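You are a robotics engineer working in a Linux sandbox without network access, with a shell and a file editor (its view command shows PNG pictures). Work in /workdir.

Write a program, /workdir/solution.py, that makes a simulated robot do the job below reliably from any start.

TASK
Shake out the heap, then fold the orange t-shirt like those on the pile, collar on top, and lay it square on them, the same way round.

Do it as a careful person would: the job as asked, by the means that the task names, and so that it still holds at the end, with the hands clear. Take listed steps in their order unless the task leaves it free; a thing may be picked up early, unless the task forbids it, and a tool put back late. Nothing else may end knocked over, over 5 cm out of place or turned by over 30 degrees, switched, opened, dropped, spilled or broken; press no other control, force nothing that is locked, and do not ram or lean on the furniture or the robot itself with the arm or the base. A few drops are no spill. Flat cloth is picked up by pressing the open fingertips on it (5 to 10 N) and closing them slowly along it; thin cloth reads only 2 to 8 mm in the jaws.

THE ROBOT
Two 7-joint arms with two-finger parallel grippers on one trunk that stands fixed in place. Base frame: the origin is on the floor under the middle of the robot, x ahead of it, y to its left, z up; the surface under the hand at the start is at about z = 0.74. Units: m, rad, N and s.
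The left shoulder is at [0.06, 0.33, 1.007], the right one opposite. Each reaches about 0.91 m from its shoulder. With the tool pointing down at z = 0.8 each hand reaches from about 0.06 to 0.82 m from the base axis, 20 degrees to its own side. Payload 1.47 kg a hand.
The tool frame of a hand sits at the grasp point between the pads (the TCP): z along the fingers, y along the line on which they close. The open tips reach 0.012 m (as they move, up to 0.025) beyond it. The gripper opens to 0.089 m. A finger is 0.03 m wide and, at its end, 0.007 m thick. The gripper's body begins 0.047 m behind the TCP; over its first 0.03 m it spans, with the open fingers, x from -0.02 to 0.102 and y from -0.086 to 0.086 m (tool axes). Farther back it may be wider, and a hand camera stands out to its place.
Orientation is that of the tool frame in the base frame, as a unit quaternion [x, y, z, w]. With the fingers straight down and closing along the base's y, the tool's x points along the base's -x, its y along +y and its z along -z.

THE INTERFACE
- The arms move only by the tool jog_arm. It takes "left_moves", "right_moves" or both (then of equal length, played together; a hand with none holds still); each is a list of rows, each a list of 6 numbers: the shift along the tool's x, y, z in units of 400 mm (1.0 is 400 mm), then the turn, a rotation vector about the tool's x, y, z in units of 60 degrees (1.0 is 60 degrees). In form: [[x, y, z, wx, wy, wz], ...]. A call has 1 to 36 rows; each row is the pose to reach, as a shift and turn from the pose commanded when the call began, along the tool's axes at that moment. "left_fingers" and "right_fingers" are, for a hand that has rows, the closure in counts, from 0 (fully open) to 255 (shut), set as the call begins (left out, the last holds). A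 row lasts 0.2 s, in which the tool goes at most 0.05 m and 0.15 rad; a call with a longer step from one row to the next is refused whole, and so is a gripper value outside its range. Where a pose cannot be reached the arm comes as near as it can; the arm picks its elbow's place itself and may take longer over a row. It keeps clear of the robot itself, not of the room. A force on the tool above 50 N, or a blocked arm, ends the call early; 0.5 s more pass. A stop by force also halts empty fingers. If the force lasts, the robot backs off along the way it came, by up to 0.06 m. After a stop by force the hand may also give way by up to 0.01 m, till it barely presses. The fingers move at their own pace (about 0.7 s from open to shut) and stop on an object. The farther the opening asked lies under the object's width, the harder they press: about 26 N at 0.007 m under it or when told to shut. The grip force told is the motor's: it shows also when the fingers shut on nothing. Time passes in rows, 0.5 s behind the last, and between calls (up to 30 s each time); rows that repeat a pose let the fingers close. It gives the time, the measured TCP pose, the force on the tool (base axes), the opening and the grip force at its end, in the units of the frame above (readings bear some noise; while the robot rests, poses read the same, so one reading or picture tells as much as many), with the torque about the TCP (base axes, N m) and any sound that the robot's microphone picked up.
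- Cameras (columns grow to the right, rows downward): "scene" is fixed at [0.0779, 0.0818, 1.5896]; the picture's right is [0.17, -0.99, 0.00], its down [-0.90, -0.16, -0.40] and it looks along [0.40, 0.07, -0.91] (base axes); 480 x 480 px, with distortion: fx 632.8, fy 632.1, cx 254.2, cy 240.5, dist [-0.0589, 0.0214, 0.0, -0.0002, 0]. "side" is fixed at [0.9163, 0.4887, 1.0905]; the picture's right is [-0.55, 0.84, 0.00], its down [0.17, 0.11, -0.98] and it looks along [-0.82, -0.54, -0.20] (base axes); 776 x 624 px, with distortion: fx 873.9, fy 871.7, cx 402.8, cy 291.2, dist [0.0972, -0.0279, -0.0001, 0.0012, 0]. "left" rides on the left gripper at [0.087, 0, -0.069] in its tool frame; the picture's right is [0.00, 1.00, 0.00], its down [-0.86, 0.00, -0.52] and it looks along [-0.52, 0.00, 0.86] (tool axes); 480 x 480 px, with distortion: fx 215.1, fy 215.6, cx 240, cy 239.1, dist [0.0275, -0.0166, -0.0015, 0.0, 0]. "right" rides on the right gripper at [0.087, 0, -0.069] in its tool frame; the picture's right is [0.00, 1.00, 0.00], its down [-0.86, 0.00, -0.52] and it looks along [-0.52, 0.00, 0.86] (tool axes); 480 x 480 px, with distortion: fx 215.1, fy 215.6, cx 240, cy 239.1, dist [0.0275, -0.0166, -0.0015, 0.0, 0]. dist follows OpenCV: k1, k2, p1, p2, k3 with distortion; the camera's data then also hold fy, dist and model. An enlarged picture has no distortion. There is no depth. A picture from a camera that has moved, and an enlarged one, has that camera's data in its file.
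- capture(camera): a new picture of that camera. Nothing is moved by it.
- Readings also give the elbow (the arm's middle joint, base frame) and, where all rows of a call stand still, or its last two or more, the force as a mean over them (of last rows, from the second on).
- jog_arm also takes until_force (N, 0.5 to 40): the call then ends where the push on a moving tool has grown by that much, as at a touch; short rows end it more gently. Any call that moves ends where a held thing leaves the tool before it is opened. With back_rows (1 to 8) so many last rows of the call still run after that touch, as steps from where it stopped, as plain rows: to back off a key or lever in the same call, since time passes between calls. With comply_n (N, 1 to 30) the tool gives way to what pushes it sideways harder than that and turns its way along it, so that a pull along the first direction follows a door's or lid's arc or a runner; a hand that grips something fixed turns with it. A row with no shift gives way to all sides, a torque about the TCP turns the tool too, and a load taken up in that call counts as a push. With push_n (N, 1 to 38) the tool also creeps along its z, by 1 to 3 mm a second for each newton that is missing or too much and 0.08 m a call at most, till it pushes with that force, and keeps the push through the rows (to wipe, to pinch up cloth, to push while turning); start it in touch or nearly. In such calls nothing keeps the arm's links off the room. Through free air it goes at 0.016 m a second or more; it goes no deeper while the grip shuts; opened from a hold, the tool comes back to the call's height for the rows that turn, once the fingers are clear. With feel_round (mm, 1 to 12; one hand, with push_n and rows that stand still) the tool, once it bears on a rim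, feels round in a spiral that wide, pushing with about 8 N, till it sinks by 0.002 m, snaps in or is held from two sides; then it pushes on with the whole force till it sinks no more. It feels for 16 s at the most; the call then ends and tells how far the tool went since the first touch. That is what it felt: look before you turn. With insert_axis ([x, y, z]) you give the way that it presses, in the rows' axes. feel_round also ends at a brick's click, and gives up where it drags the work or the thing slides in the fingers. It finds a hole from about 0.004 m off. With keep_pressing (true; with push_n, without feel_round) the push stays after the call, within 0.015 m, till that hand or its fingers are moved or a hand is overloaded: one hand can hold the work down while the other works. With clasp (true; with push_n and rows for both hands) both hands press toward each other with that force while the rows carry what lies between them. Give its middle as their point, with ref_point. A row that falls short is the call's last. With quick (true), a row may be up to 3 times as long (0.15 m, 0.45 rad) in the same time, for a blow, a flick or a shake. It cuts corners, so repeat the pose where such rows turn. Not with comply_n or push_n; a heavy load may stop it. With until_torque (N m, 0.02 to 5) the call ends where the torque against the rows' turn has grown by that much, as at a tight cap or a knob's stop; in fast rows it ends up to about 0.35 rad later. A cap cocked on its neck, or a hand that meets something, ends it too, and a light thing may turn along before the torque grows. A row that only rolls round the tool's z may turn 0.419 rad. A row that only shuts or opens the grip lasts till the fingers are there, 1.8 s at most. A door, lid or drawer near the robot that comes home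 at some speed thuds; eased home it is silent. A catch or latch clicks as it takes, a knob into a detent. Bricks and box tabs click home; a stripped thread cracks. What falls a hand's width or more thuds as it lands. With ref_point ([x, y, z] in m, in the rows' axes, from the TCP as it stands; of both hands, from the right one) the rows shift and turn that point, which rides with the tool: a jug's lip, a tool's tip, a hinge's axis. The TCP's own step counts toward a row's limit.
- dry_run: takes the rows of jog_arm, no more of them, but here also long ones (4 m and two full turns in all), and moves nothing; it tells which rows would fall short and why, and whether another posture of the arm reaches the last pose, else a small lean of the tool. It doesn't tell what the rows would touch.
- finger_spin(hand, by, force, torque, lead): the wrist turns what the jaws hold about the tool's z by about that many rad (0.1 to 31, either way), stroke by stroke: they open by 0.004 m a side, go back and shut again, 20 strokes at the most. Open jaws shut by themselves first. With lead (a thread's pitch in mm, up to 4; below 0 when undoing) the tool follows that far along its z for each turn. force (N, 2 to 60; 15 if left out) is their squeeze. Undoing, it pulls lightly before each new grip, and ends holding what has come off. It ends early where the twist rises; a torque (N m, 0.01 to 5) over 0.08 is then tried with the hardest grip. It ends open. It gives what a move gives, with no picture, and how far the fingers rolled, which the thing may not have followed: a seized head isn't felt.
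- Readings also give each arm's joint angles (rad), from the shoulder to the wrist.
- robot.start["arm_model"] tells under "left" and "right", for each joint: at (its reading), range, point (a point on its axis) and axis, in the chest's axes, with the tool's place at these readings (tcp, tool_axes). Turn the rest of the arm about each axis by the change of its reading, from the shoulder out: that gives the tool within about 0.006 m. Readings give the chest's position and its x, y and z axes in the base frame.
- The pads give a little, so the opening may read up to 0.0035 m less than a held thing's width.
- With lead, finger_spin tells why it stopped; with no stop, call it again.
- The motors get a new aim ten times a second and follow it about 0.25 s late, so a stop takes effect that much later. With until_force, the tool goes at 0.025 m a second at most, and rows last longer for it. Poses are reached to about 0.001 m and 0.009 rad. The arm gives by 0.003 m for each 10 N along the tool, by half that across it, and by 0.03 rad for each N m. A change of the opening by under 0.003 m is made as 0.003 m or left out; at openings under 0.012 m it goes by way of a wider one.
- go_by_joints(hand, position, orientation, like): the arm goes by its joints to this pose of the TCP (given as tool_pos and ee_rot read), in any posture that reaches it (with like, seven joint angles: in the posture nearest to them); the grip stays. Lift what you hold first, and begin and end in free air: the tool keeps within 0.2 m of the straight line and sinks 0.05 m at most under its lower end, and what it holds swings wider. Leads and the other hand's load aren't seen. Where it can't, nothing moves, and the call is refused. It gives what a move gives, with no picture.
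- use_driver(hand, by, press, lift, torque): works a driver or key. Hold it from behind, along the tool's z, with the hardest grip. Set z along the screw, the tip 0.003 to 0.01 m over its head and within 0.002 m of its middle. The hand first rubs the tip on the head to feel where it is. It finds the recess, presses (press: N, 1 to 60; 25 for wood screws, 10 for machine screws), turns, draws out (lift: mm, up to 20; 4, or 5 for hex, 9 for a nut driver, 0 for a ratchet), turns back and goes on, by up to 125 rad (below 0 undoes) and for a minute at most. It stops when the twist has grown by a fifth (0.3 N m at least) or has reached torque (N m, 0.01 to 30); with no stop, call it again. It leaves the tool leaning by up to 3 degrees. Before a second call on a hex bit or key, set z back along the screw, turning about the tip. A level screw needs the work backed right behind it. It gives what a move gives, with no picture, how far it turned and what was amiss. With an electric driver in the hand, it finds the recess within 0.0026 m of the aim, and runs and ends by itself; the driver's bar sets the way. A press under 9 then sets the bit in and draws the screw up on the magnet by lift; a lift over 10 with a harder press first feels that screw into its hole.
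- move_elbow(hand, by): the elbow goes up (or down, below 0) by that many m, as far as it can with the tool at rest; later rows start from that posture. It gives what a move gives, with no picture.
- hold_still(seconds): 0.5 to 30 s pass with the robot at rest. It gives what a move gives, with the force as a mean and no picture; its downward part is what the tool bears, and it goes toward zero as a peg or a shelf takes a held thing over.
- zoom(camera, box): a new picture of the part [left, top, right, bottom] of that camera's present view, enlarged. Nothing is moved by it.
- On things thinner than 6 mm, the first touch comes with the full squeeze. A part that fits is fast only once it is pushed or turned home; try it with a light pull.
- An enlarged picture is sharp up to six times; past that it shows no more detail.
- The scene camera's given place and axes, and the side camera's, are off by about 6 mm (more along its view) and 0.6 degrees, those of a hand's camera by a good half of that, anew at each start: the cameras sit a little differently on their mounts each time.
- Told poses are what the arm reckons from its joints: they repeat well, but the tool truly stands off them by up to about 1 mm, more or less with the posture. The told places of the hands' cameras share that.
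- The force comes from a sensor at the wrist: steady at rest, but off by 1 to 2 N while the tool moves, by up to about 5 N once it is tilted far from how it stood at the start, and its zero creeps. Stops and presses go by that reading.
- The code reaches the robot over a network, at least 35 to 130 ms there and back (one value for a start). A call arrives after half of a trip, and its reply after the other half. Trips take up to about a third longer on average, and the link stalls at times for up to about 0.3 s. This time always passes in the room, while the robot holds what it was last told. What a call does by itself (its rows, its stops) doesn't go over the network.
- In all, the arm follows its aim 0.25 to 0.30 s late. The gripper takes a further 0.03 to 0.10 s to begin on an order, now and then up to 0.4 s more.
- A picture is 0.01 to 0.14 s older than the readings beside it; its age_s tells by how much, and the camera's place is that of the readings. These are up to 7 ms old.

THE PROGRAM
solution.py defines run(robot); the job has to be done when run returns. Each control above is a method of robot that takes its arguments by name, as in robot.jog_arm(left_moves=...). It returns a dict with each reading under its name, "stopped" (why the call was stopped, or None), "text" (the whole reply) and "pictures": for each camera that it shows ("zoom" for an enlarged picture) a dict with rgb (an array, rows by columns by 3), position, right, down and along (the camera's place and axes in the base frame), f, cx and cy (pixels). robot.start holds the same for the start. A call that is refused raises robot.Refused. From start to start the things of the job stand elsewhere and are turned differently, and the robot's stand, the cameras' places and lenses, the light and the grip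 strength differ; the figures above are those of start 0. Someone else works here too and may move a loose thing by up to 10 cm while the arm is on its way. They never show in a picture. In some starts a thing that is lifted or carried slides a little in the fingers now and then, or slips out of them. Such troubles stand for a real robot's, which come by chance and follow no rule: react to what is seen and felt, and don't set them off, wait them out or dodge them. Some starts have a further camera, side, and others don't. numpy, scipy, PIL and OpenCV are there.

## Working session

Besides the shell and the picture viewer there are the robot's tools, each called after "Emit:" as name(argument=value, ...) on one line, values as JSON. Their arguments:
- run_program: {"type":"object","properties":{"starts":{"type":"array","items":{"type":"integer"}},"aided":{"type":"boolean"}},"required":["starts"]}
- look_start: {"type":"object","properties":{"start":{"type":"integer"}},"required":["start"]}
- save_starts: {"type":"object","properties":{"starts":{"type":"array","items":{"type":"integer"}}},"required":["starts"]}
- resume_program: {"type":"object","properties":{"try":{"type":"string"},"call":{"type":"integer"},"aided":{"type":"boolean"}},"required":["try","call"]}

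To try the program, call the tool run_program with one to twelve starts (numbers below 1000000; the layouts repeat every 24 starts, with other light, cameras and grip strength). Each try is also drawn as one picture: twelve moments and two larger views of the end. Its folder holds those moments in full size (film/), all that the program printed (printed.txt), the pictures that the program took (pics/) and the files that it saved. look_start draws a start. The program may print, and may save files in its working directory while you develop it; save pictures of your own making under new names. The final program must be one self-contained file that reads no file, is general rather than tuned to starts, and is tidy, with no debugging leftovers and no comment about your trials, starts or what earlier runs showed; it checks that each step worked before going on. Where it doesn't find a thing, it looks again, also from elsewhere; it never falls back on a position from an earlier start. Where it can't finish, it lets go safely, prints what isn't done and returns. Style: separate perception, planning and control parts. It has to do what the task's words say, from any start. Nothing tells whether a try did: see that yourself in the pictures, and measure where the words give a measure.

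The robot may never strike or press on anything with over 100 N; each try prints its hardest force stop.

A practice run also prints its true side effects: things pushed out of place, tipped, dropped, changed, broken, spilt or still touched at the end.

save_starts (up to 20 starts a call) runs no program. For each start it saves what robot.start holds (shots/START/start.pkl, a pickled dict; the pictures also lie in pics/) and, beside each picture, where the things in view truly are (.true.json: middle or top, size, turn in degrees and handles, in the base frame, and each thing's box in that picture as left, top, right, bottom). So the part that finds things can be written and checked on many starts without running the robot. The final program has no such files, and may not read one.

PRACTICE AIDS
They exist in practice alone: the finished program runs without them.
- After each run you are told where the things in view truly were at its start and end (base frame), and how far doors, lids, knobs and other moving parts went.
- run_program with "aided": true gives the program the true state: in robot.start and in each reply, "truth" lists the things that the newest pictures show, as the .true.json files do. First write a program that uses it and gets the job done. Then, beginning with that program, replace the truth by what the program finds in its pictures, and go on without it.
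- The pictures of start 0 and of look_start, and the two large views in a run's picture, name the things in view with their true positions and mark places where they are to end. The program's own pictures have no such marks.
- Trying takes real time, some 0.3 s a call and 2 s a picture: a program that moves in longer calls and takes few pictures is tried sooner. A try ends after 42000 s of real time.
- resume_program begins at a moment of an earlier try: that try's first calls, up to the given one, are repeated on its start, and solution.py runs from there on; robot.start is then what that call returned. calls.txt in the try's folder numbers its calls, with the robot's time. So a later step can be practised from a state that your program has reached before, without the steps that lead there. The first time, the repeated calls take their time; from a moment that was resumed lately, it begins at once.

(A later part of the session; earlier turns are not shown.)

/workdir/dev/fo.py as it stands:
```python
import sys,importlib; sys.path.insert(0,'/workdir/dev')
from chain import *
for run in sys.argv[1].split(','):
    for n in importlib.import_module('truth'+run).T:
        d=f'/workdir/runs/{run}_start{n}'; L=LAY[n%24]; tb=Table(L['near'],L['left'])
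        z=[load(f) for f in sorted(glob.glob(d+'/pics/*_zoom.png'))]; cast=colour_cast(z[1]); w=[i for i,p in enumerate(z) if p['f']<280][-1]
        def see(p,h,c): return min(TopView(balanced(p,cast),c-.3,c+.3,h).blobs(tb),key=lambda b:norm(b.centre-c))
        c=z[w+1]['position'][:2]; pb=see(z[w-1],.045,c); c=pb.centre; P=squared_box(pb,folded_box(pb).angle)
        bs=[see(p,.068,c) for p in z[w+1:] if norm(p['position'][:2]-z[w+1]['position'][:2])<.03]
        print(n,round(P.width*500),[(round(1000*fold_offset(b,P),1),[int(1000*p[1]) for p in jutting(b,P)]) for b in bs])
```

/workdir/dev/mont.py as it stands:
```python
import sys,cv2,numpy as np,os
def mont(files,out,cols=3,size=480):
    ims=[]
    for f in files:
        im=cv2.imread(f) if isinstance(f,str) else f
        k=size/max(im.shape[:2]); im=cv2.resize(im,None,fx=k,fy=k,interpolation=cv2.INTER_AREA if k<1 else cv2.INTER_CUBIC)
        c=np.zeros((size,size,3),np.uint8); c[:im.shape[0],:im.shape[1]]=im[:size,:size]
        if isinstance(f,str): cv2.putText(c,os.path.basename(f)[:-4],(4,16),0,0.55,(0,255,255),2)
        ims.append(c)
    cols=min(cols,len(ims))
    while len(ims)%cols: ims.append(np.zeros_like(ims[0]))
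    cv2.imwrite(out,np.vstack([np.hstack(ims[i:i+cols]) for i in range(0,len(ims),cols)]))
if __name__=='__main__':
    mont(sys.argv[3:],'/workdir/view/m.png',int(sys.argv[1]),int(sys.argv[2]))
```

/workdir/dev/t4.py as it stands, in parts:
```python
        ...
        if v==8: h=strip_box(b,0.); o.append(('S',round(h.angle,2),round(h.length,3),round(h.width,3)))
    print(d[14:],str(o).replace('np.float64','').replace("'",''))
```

View /workdir/view/m.png

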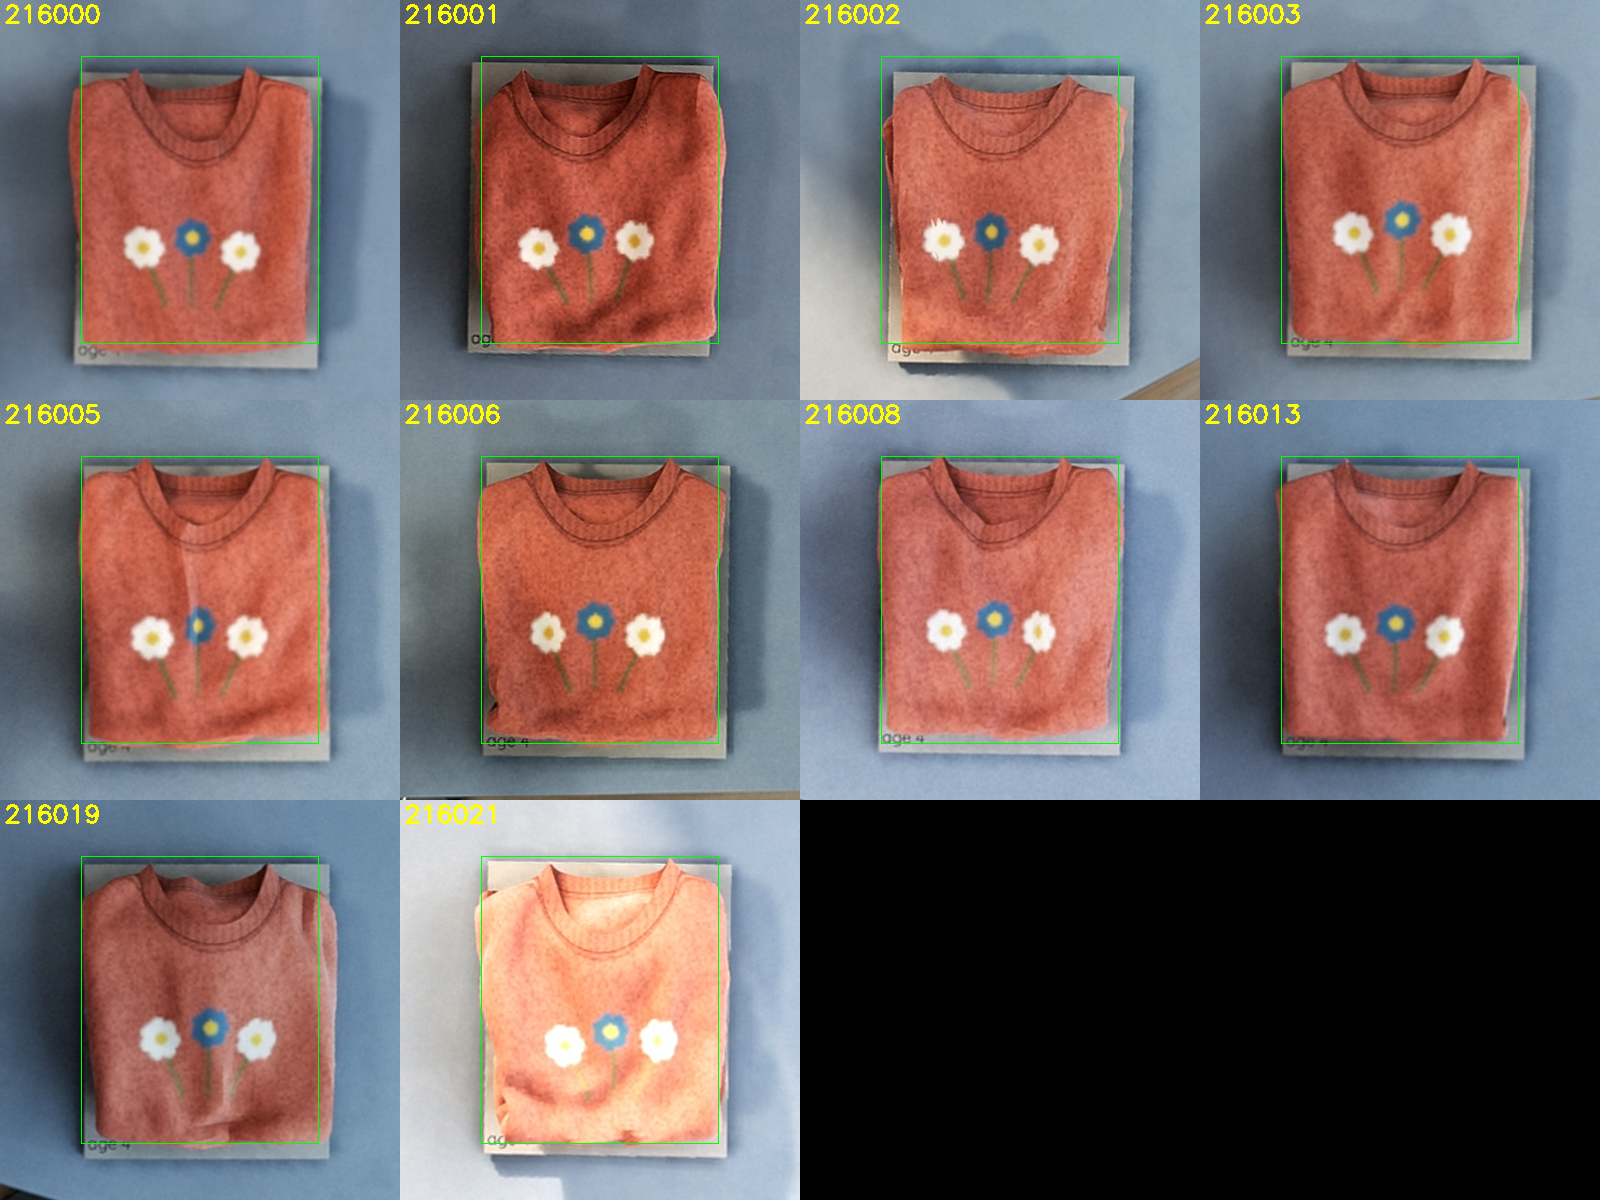

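```bash
cd /workdir; for n in 216011 216022; do ls -l --time-style=+%H:%M runs/049_start$n/pics/*.png | awk '{print $6,$7}' | sed 's#runs.*/##' | tr '\n' ' '; echo; done; ls -l --time-style=+%H:%M runs/049_start216001/pics/*_zoom.png | awk '{print $6,$7}' | sed 's#runs.*/##' | tr '\n' ' '; python3 dev/mont.py 4 400 $(ls runs/049_start216011/pics/*_zoom.png | tail -4) $(ls runs/049_start216022/pics/*_zoom.png | tail -4)
```

```text
00:00 000_left.png 00:00 000_right.png 00:00 000_scene.png 00:00 000_side.png 00:00 004_zoom.png 00:00 005_zoom.png 00:00 018_zoom.png 00:00 020_zoom.png 00:00 023_zoom.png 00:00 026_zoom.png 00:00 041_zoom.png 00:00 043_zoom.png 00:00 066_zoom.png 00:00 069_zoom.png 00:00 089_zoom.png 00:00 091_zoom.png 00:00 115_zoom.png 00:00 117_zoom.png 00:00 123_zoom.png 00:00 125_zoom.png 
00:00 000_left.png 00:00 000_right.png 00:00 000_scene.png 00:00 000_side.png 00:00 004_zoom.png 00:00 005_zoom.png 00:00 019_zoom.png 00:00 021_zoom.png 00:00 024_zoom.png 00:00 027_zoom.png 00:00 043_zoom.png 00:00 045_zoom.png 00:00 068_zoom.png 00:00 070_zoom.png 00:00 090_zoom.png 00:00 092_zoom.png 00:00 113_zoom.png 00:00 116_zoom.png 00:00 122_zoom.png 00:00 124_zoom.png 
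00:00 004_zoom.png 00:00 005_zoom.png 00:00 018_zoom.png 00:00 020_zoom.png 00:00 023_zoom.png 00:00 026_zoom.png 00:00 041_zoom.png 00:00 043_zoom.png 00:00 065_zoom.png 00:00 067_zoom.png 00:00 089_zoom.png 00:00 091_zoom.png 00:00 112_zoom.png 00:00 114_zoom.png 00:00 121_zoom.png 00:00 124_zoom.png 00:00 134_zoom.png 00:00 144_zoom.png 00:00 150_zoom.png 00:00 155_zoom.png 
```

View /workdir/view/m.png

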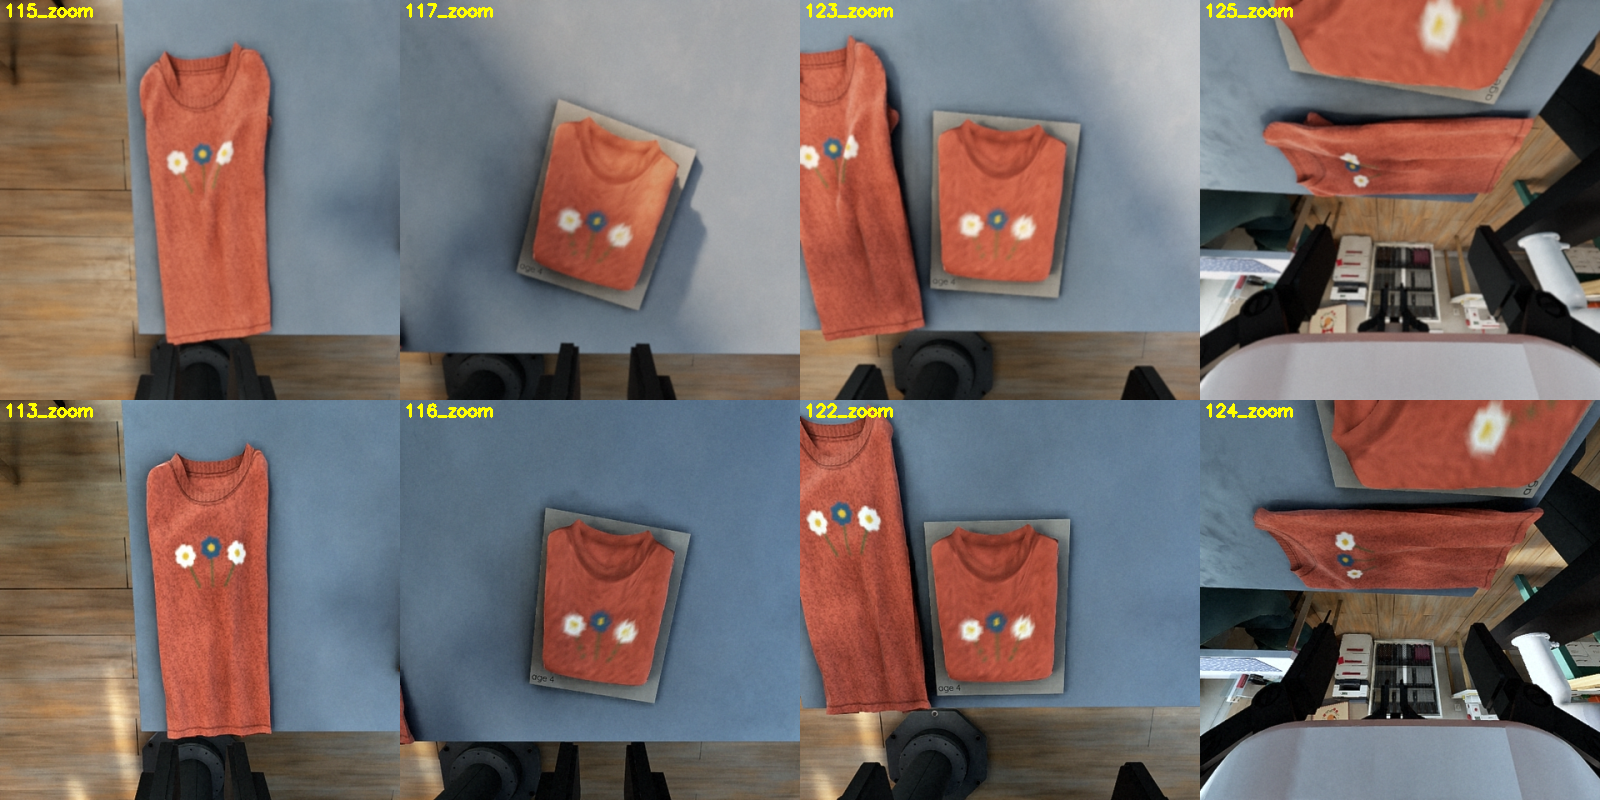

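```bash
cd /workdir && cmp solution.py dev/main_048.py
```

```text
(no output)
```

Emit:
run_program(starts=[240011,240022,264011,264022])

```text
start 240011: the program ran to its end; ended at 266 s after 122 calls; force stops 0; side effects: none; picture: runs/050_start240011/film.png
truly, at the start (base frame, m): orange t-shirt middle [0.598, 0.012, 0.772], its own corners (two of the hem, then the upper outer ends) [[0.6, -0.067, 0.741], [0.594, 0.005, 0.741], [0.698, 0.059, 0.741], [0.519, -0.04, 0.741]], the middle of its top edge [0.623, 0.095, 0.745], 20% lying open
truly, at the end (base frame, m): orange t-shirt middle [0.638, -0.47, 0.81], its own corners (two of the hem, then the upper outer ends) [[0.731, -0.439, 0.8], [0.707, -0.545, 0.816], [0.694, -0.497, 0.812], [0.687, -0.484, 0.802]], the middle of its top edge [0.747, -0.501, 0.795], 29% lying open; folded orange t-shirt middle [0.651, -0.472, 0.783], turned -105.0 degrees; folded orange t-shirt middle [0.648, -0.474, 0.762], turned -107.0 degrees; pile board middle [0.645, -0.472, 0.746], turned -106.0 degrees
The shirt lies folded on the pile.

start 240022: the program ran to its end; ended at 240 s after 114 calls; force stops 0; side effects: none; picture: runs/050_start240022/film.png
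truly, at the start (base frame, m): orange t-shirt middle [0.623, -0.131, 0.772], its own corners (two of the hem, then the upper outer ends) [[0.62, -0.21, 0.741], [0.619, -0.137, 0.741], [0.726, -0.092, 0.741], [0.541, -0.178, 0.741]], the middle of its top edge [0.654, -0.05, 0.745], 20% lying open
truly, at the end (base frame, m): orange t-shirt middle [0.612, -0.498, 0.807], its own corners (two of the hem, then the upper outer ends) [[0.719, -0.473, 0.795], [0.68, -0.535, 0.823], [0.664, -0.479, 0.816], [0.64, -0.511, 0.807]], the middle of its top edge [0.72, -0.505, 0.799], 27% lying open; folded orange t-shirt middle [0.624, -0.501, 0.783], turned -97.0 degrees; folded orange t-shirt middle [0.62, -0.504, 0.762], turned -99.0 degrees; pile board middle [0.618, -0.503, 0.746], turned -98.0 degrees
The shirt lies folded on the pile.

start 264011: the program ran to its end; ended at 256 s after 117 calls; force stops 0; side effects: none; picture: runs/050_start264011/film.png
truly, at the start (base frame, m): orange t-shirt middle [0.598, 0.012, 0.772], its own corners (two of the hem, then the upper outer ends) [[0.6, -0.067, 0.741], [0.594, 0.005, 0.741], [0.698, 0.059, 0.741], [0.519, -0.04, 0.741]], the middle of its top edge [0.623, 0.095, 0.745], 20% lying open
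truly, at the end (base frame, m): orange t-shirt middle [0.636, -0.464, 0.807], its own corners (two of the hem, then the upper outer ends) [[0.756, -0.427, 0.795], [0.703, -0.549, 0.801], [0.693, -0.443, 0.815], [0.663, -0.48, 0.812]], the middle of its top edge [0.744, -0.498, 0.795], 28% lying open; folded orange t-shirt middle [0.647, -0.467, 0.783], turned -106.0 degrees; folded orange t-shirt middle [0.643, -0.469, 0.762], turned -107.0 degrees; pile board middle [0.641, -0.467, 0.746], turned -107.0 degrees
The shirt lies folded on the pile.

start 264022: the program ran to its end; ended at 263 s after 121 calls; force stops 0; side effects: none; picture: runs/050_start264022/film.png
truly, at the start (base frame, m): orange t-shirt middle [0.623, -0.131, 0.772], its own corners (two of the hem, then the upper outer ends) [[0.62, -0.21, 0.741], [0.619, -0.138, 0.741], [0.726, -0.092, 0.741], [0.541, -0.178, 0.741]], the middle of its top edge [0.654, -0.05, 0.745], 20% lying open; folded orange t-shirt middle [0.63, -0.511, 0.783], turned -98.0 degrees
truly, at the end (base frame, m): orange t-shirt middle [0.616, -0.501, 0.808], its own corners (two of the hem, then the upper outer ends) [[0.709, -0.461, 0.8], [0.686, -0.549, 0.813], [0.673, -0.499, 0.817], [0.643, -0.521, 0.806]], the middle of its top edge [0.726, -0.516, 0.795], 27% lying open; folded orange t-shirt middle [0.626, -0.505, 0.783], turned -98.0 degrees; folded orange t-shirt middle [0.623, -0.508, 0.762], turned -99.0 degrees; pile board middle [0.62, -0.507, 0.746], turned -98.0 degrees
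The shirt lies folded on the pile.
```

```bash
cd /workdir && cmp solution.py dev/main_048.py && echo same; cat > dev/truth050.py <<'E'
T={240011:(('top',.651,-.472,-105),(.747,-.501)),240022:(('top',.624,-.501,-97),(.72,-.505)),
264011:(('top',.647,-.467,-106),(.744,-.498)),264022:(('top',.626,-.505,-98),(.726,-.516))}
E
python3 dev/fo.py 050 | sed 's/np.float64//g'; python3 dev/judge.py 050
```

```text
same
240011 89 [((0.4), [-108]), ((0.4), [-102]), ((1.0), [])]
240022 90 [((2.2), [])]
264011 90 [((-1.3), [-101]), ((-0.8), [])]
264022 90 [((2.2), [103, -102]), ((2.8), [])]
240011 size [229, 198] ends [-121, 108] sides [96, -103] L [94, 94, 93, 89] R [-97, -100, -99, -97] neck [100, -3] turn -0.0 fill 0.91
240022 size [230, 194] ends [-118, 112] sides [100, -94] L [89, 94, 100, 98] R [-88, -91, -93, -92] neck [96, 8] turn 1.1 fill 0.9
264011 size [234, 192] ends [-115, 119] sides [99, -93] L [90, 92, 97, 96] R [-86, -89, -89, -93] neck [102, -3] turn 1.6 fill 0.89
264022 size [231, 198] ends [-114, 117] sides [108, -89] L [102, 103, 107, 105] R [-76, -81, -87, -88] neck [101, 3] turn -1.0 fill 0.89
```

View /workdir/view/m.png

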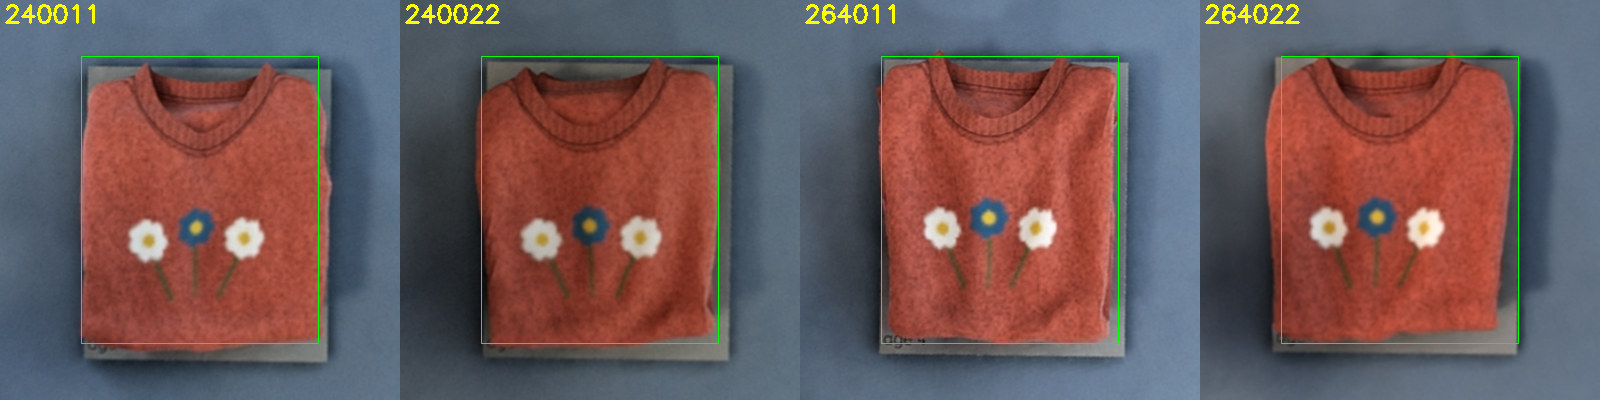

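View /workdir/runs/050_start264022/film.png

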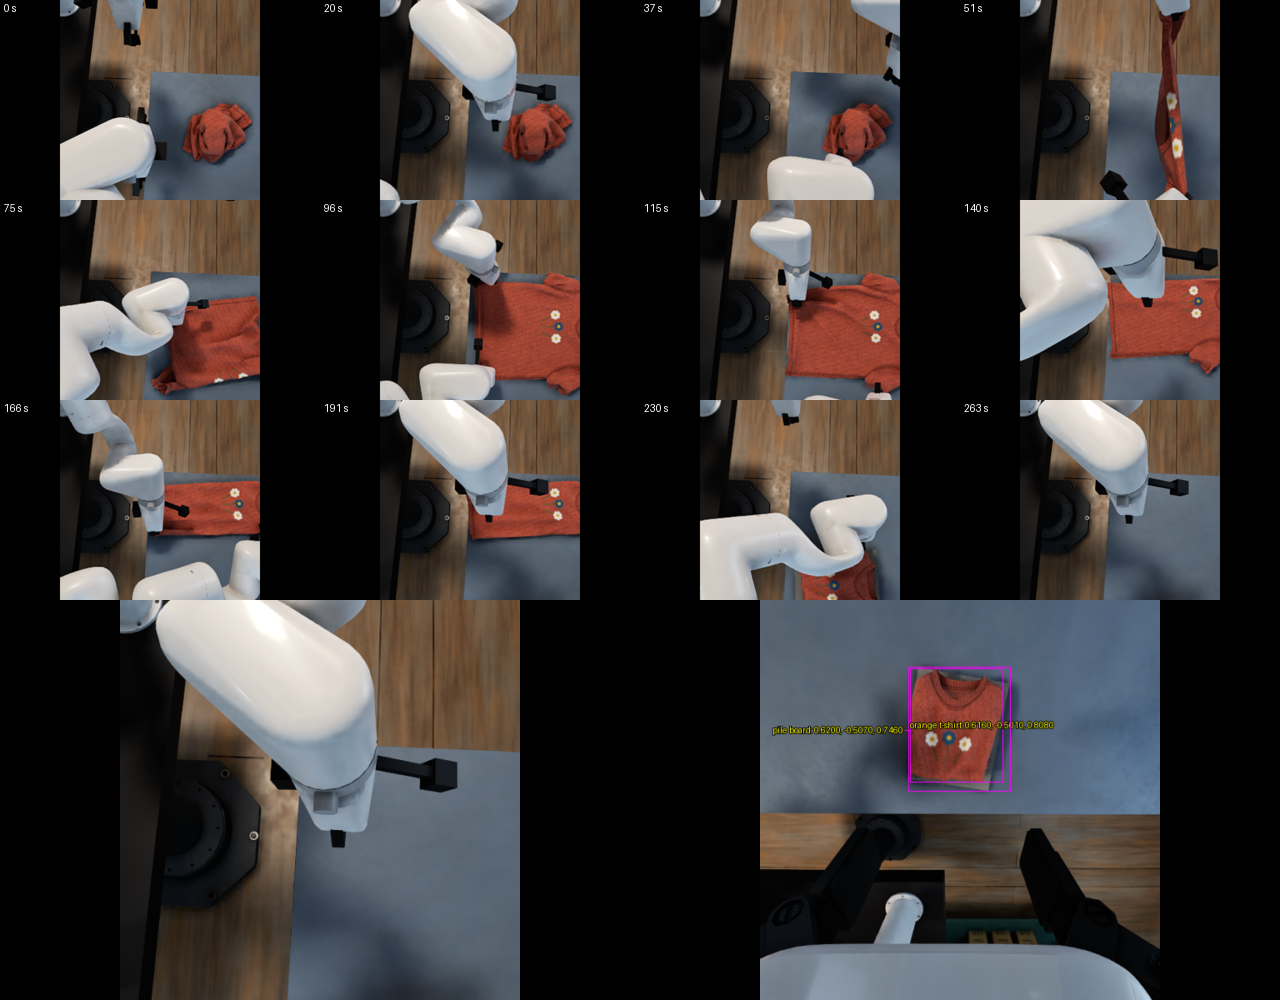

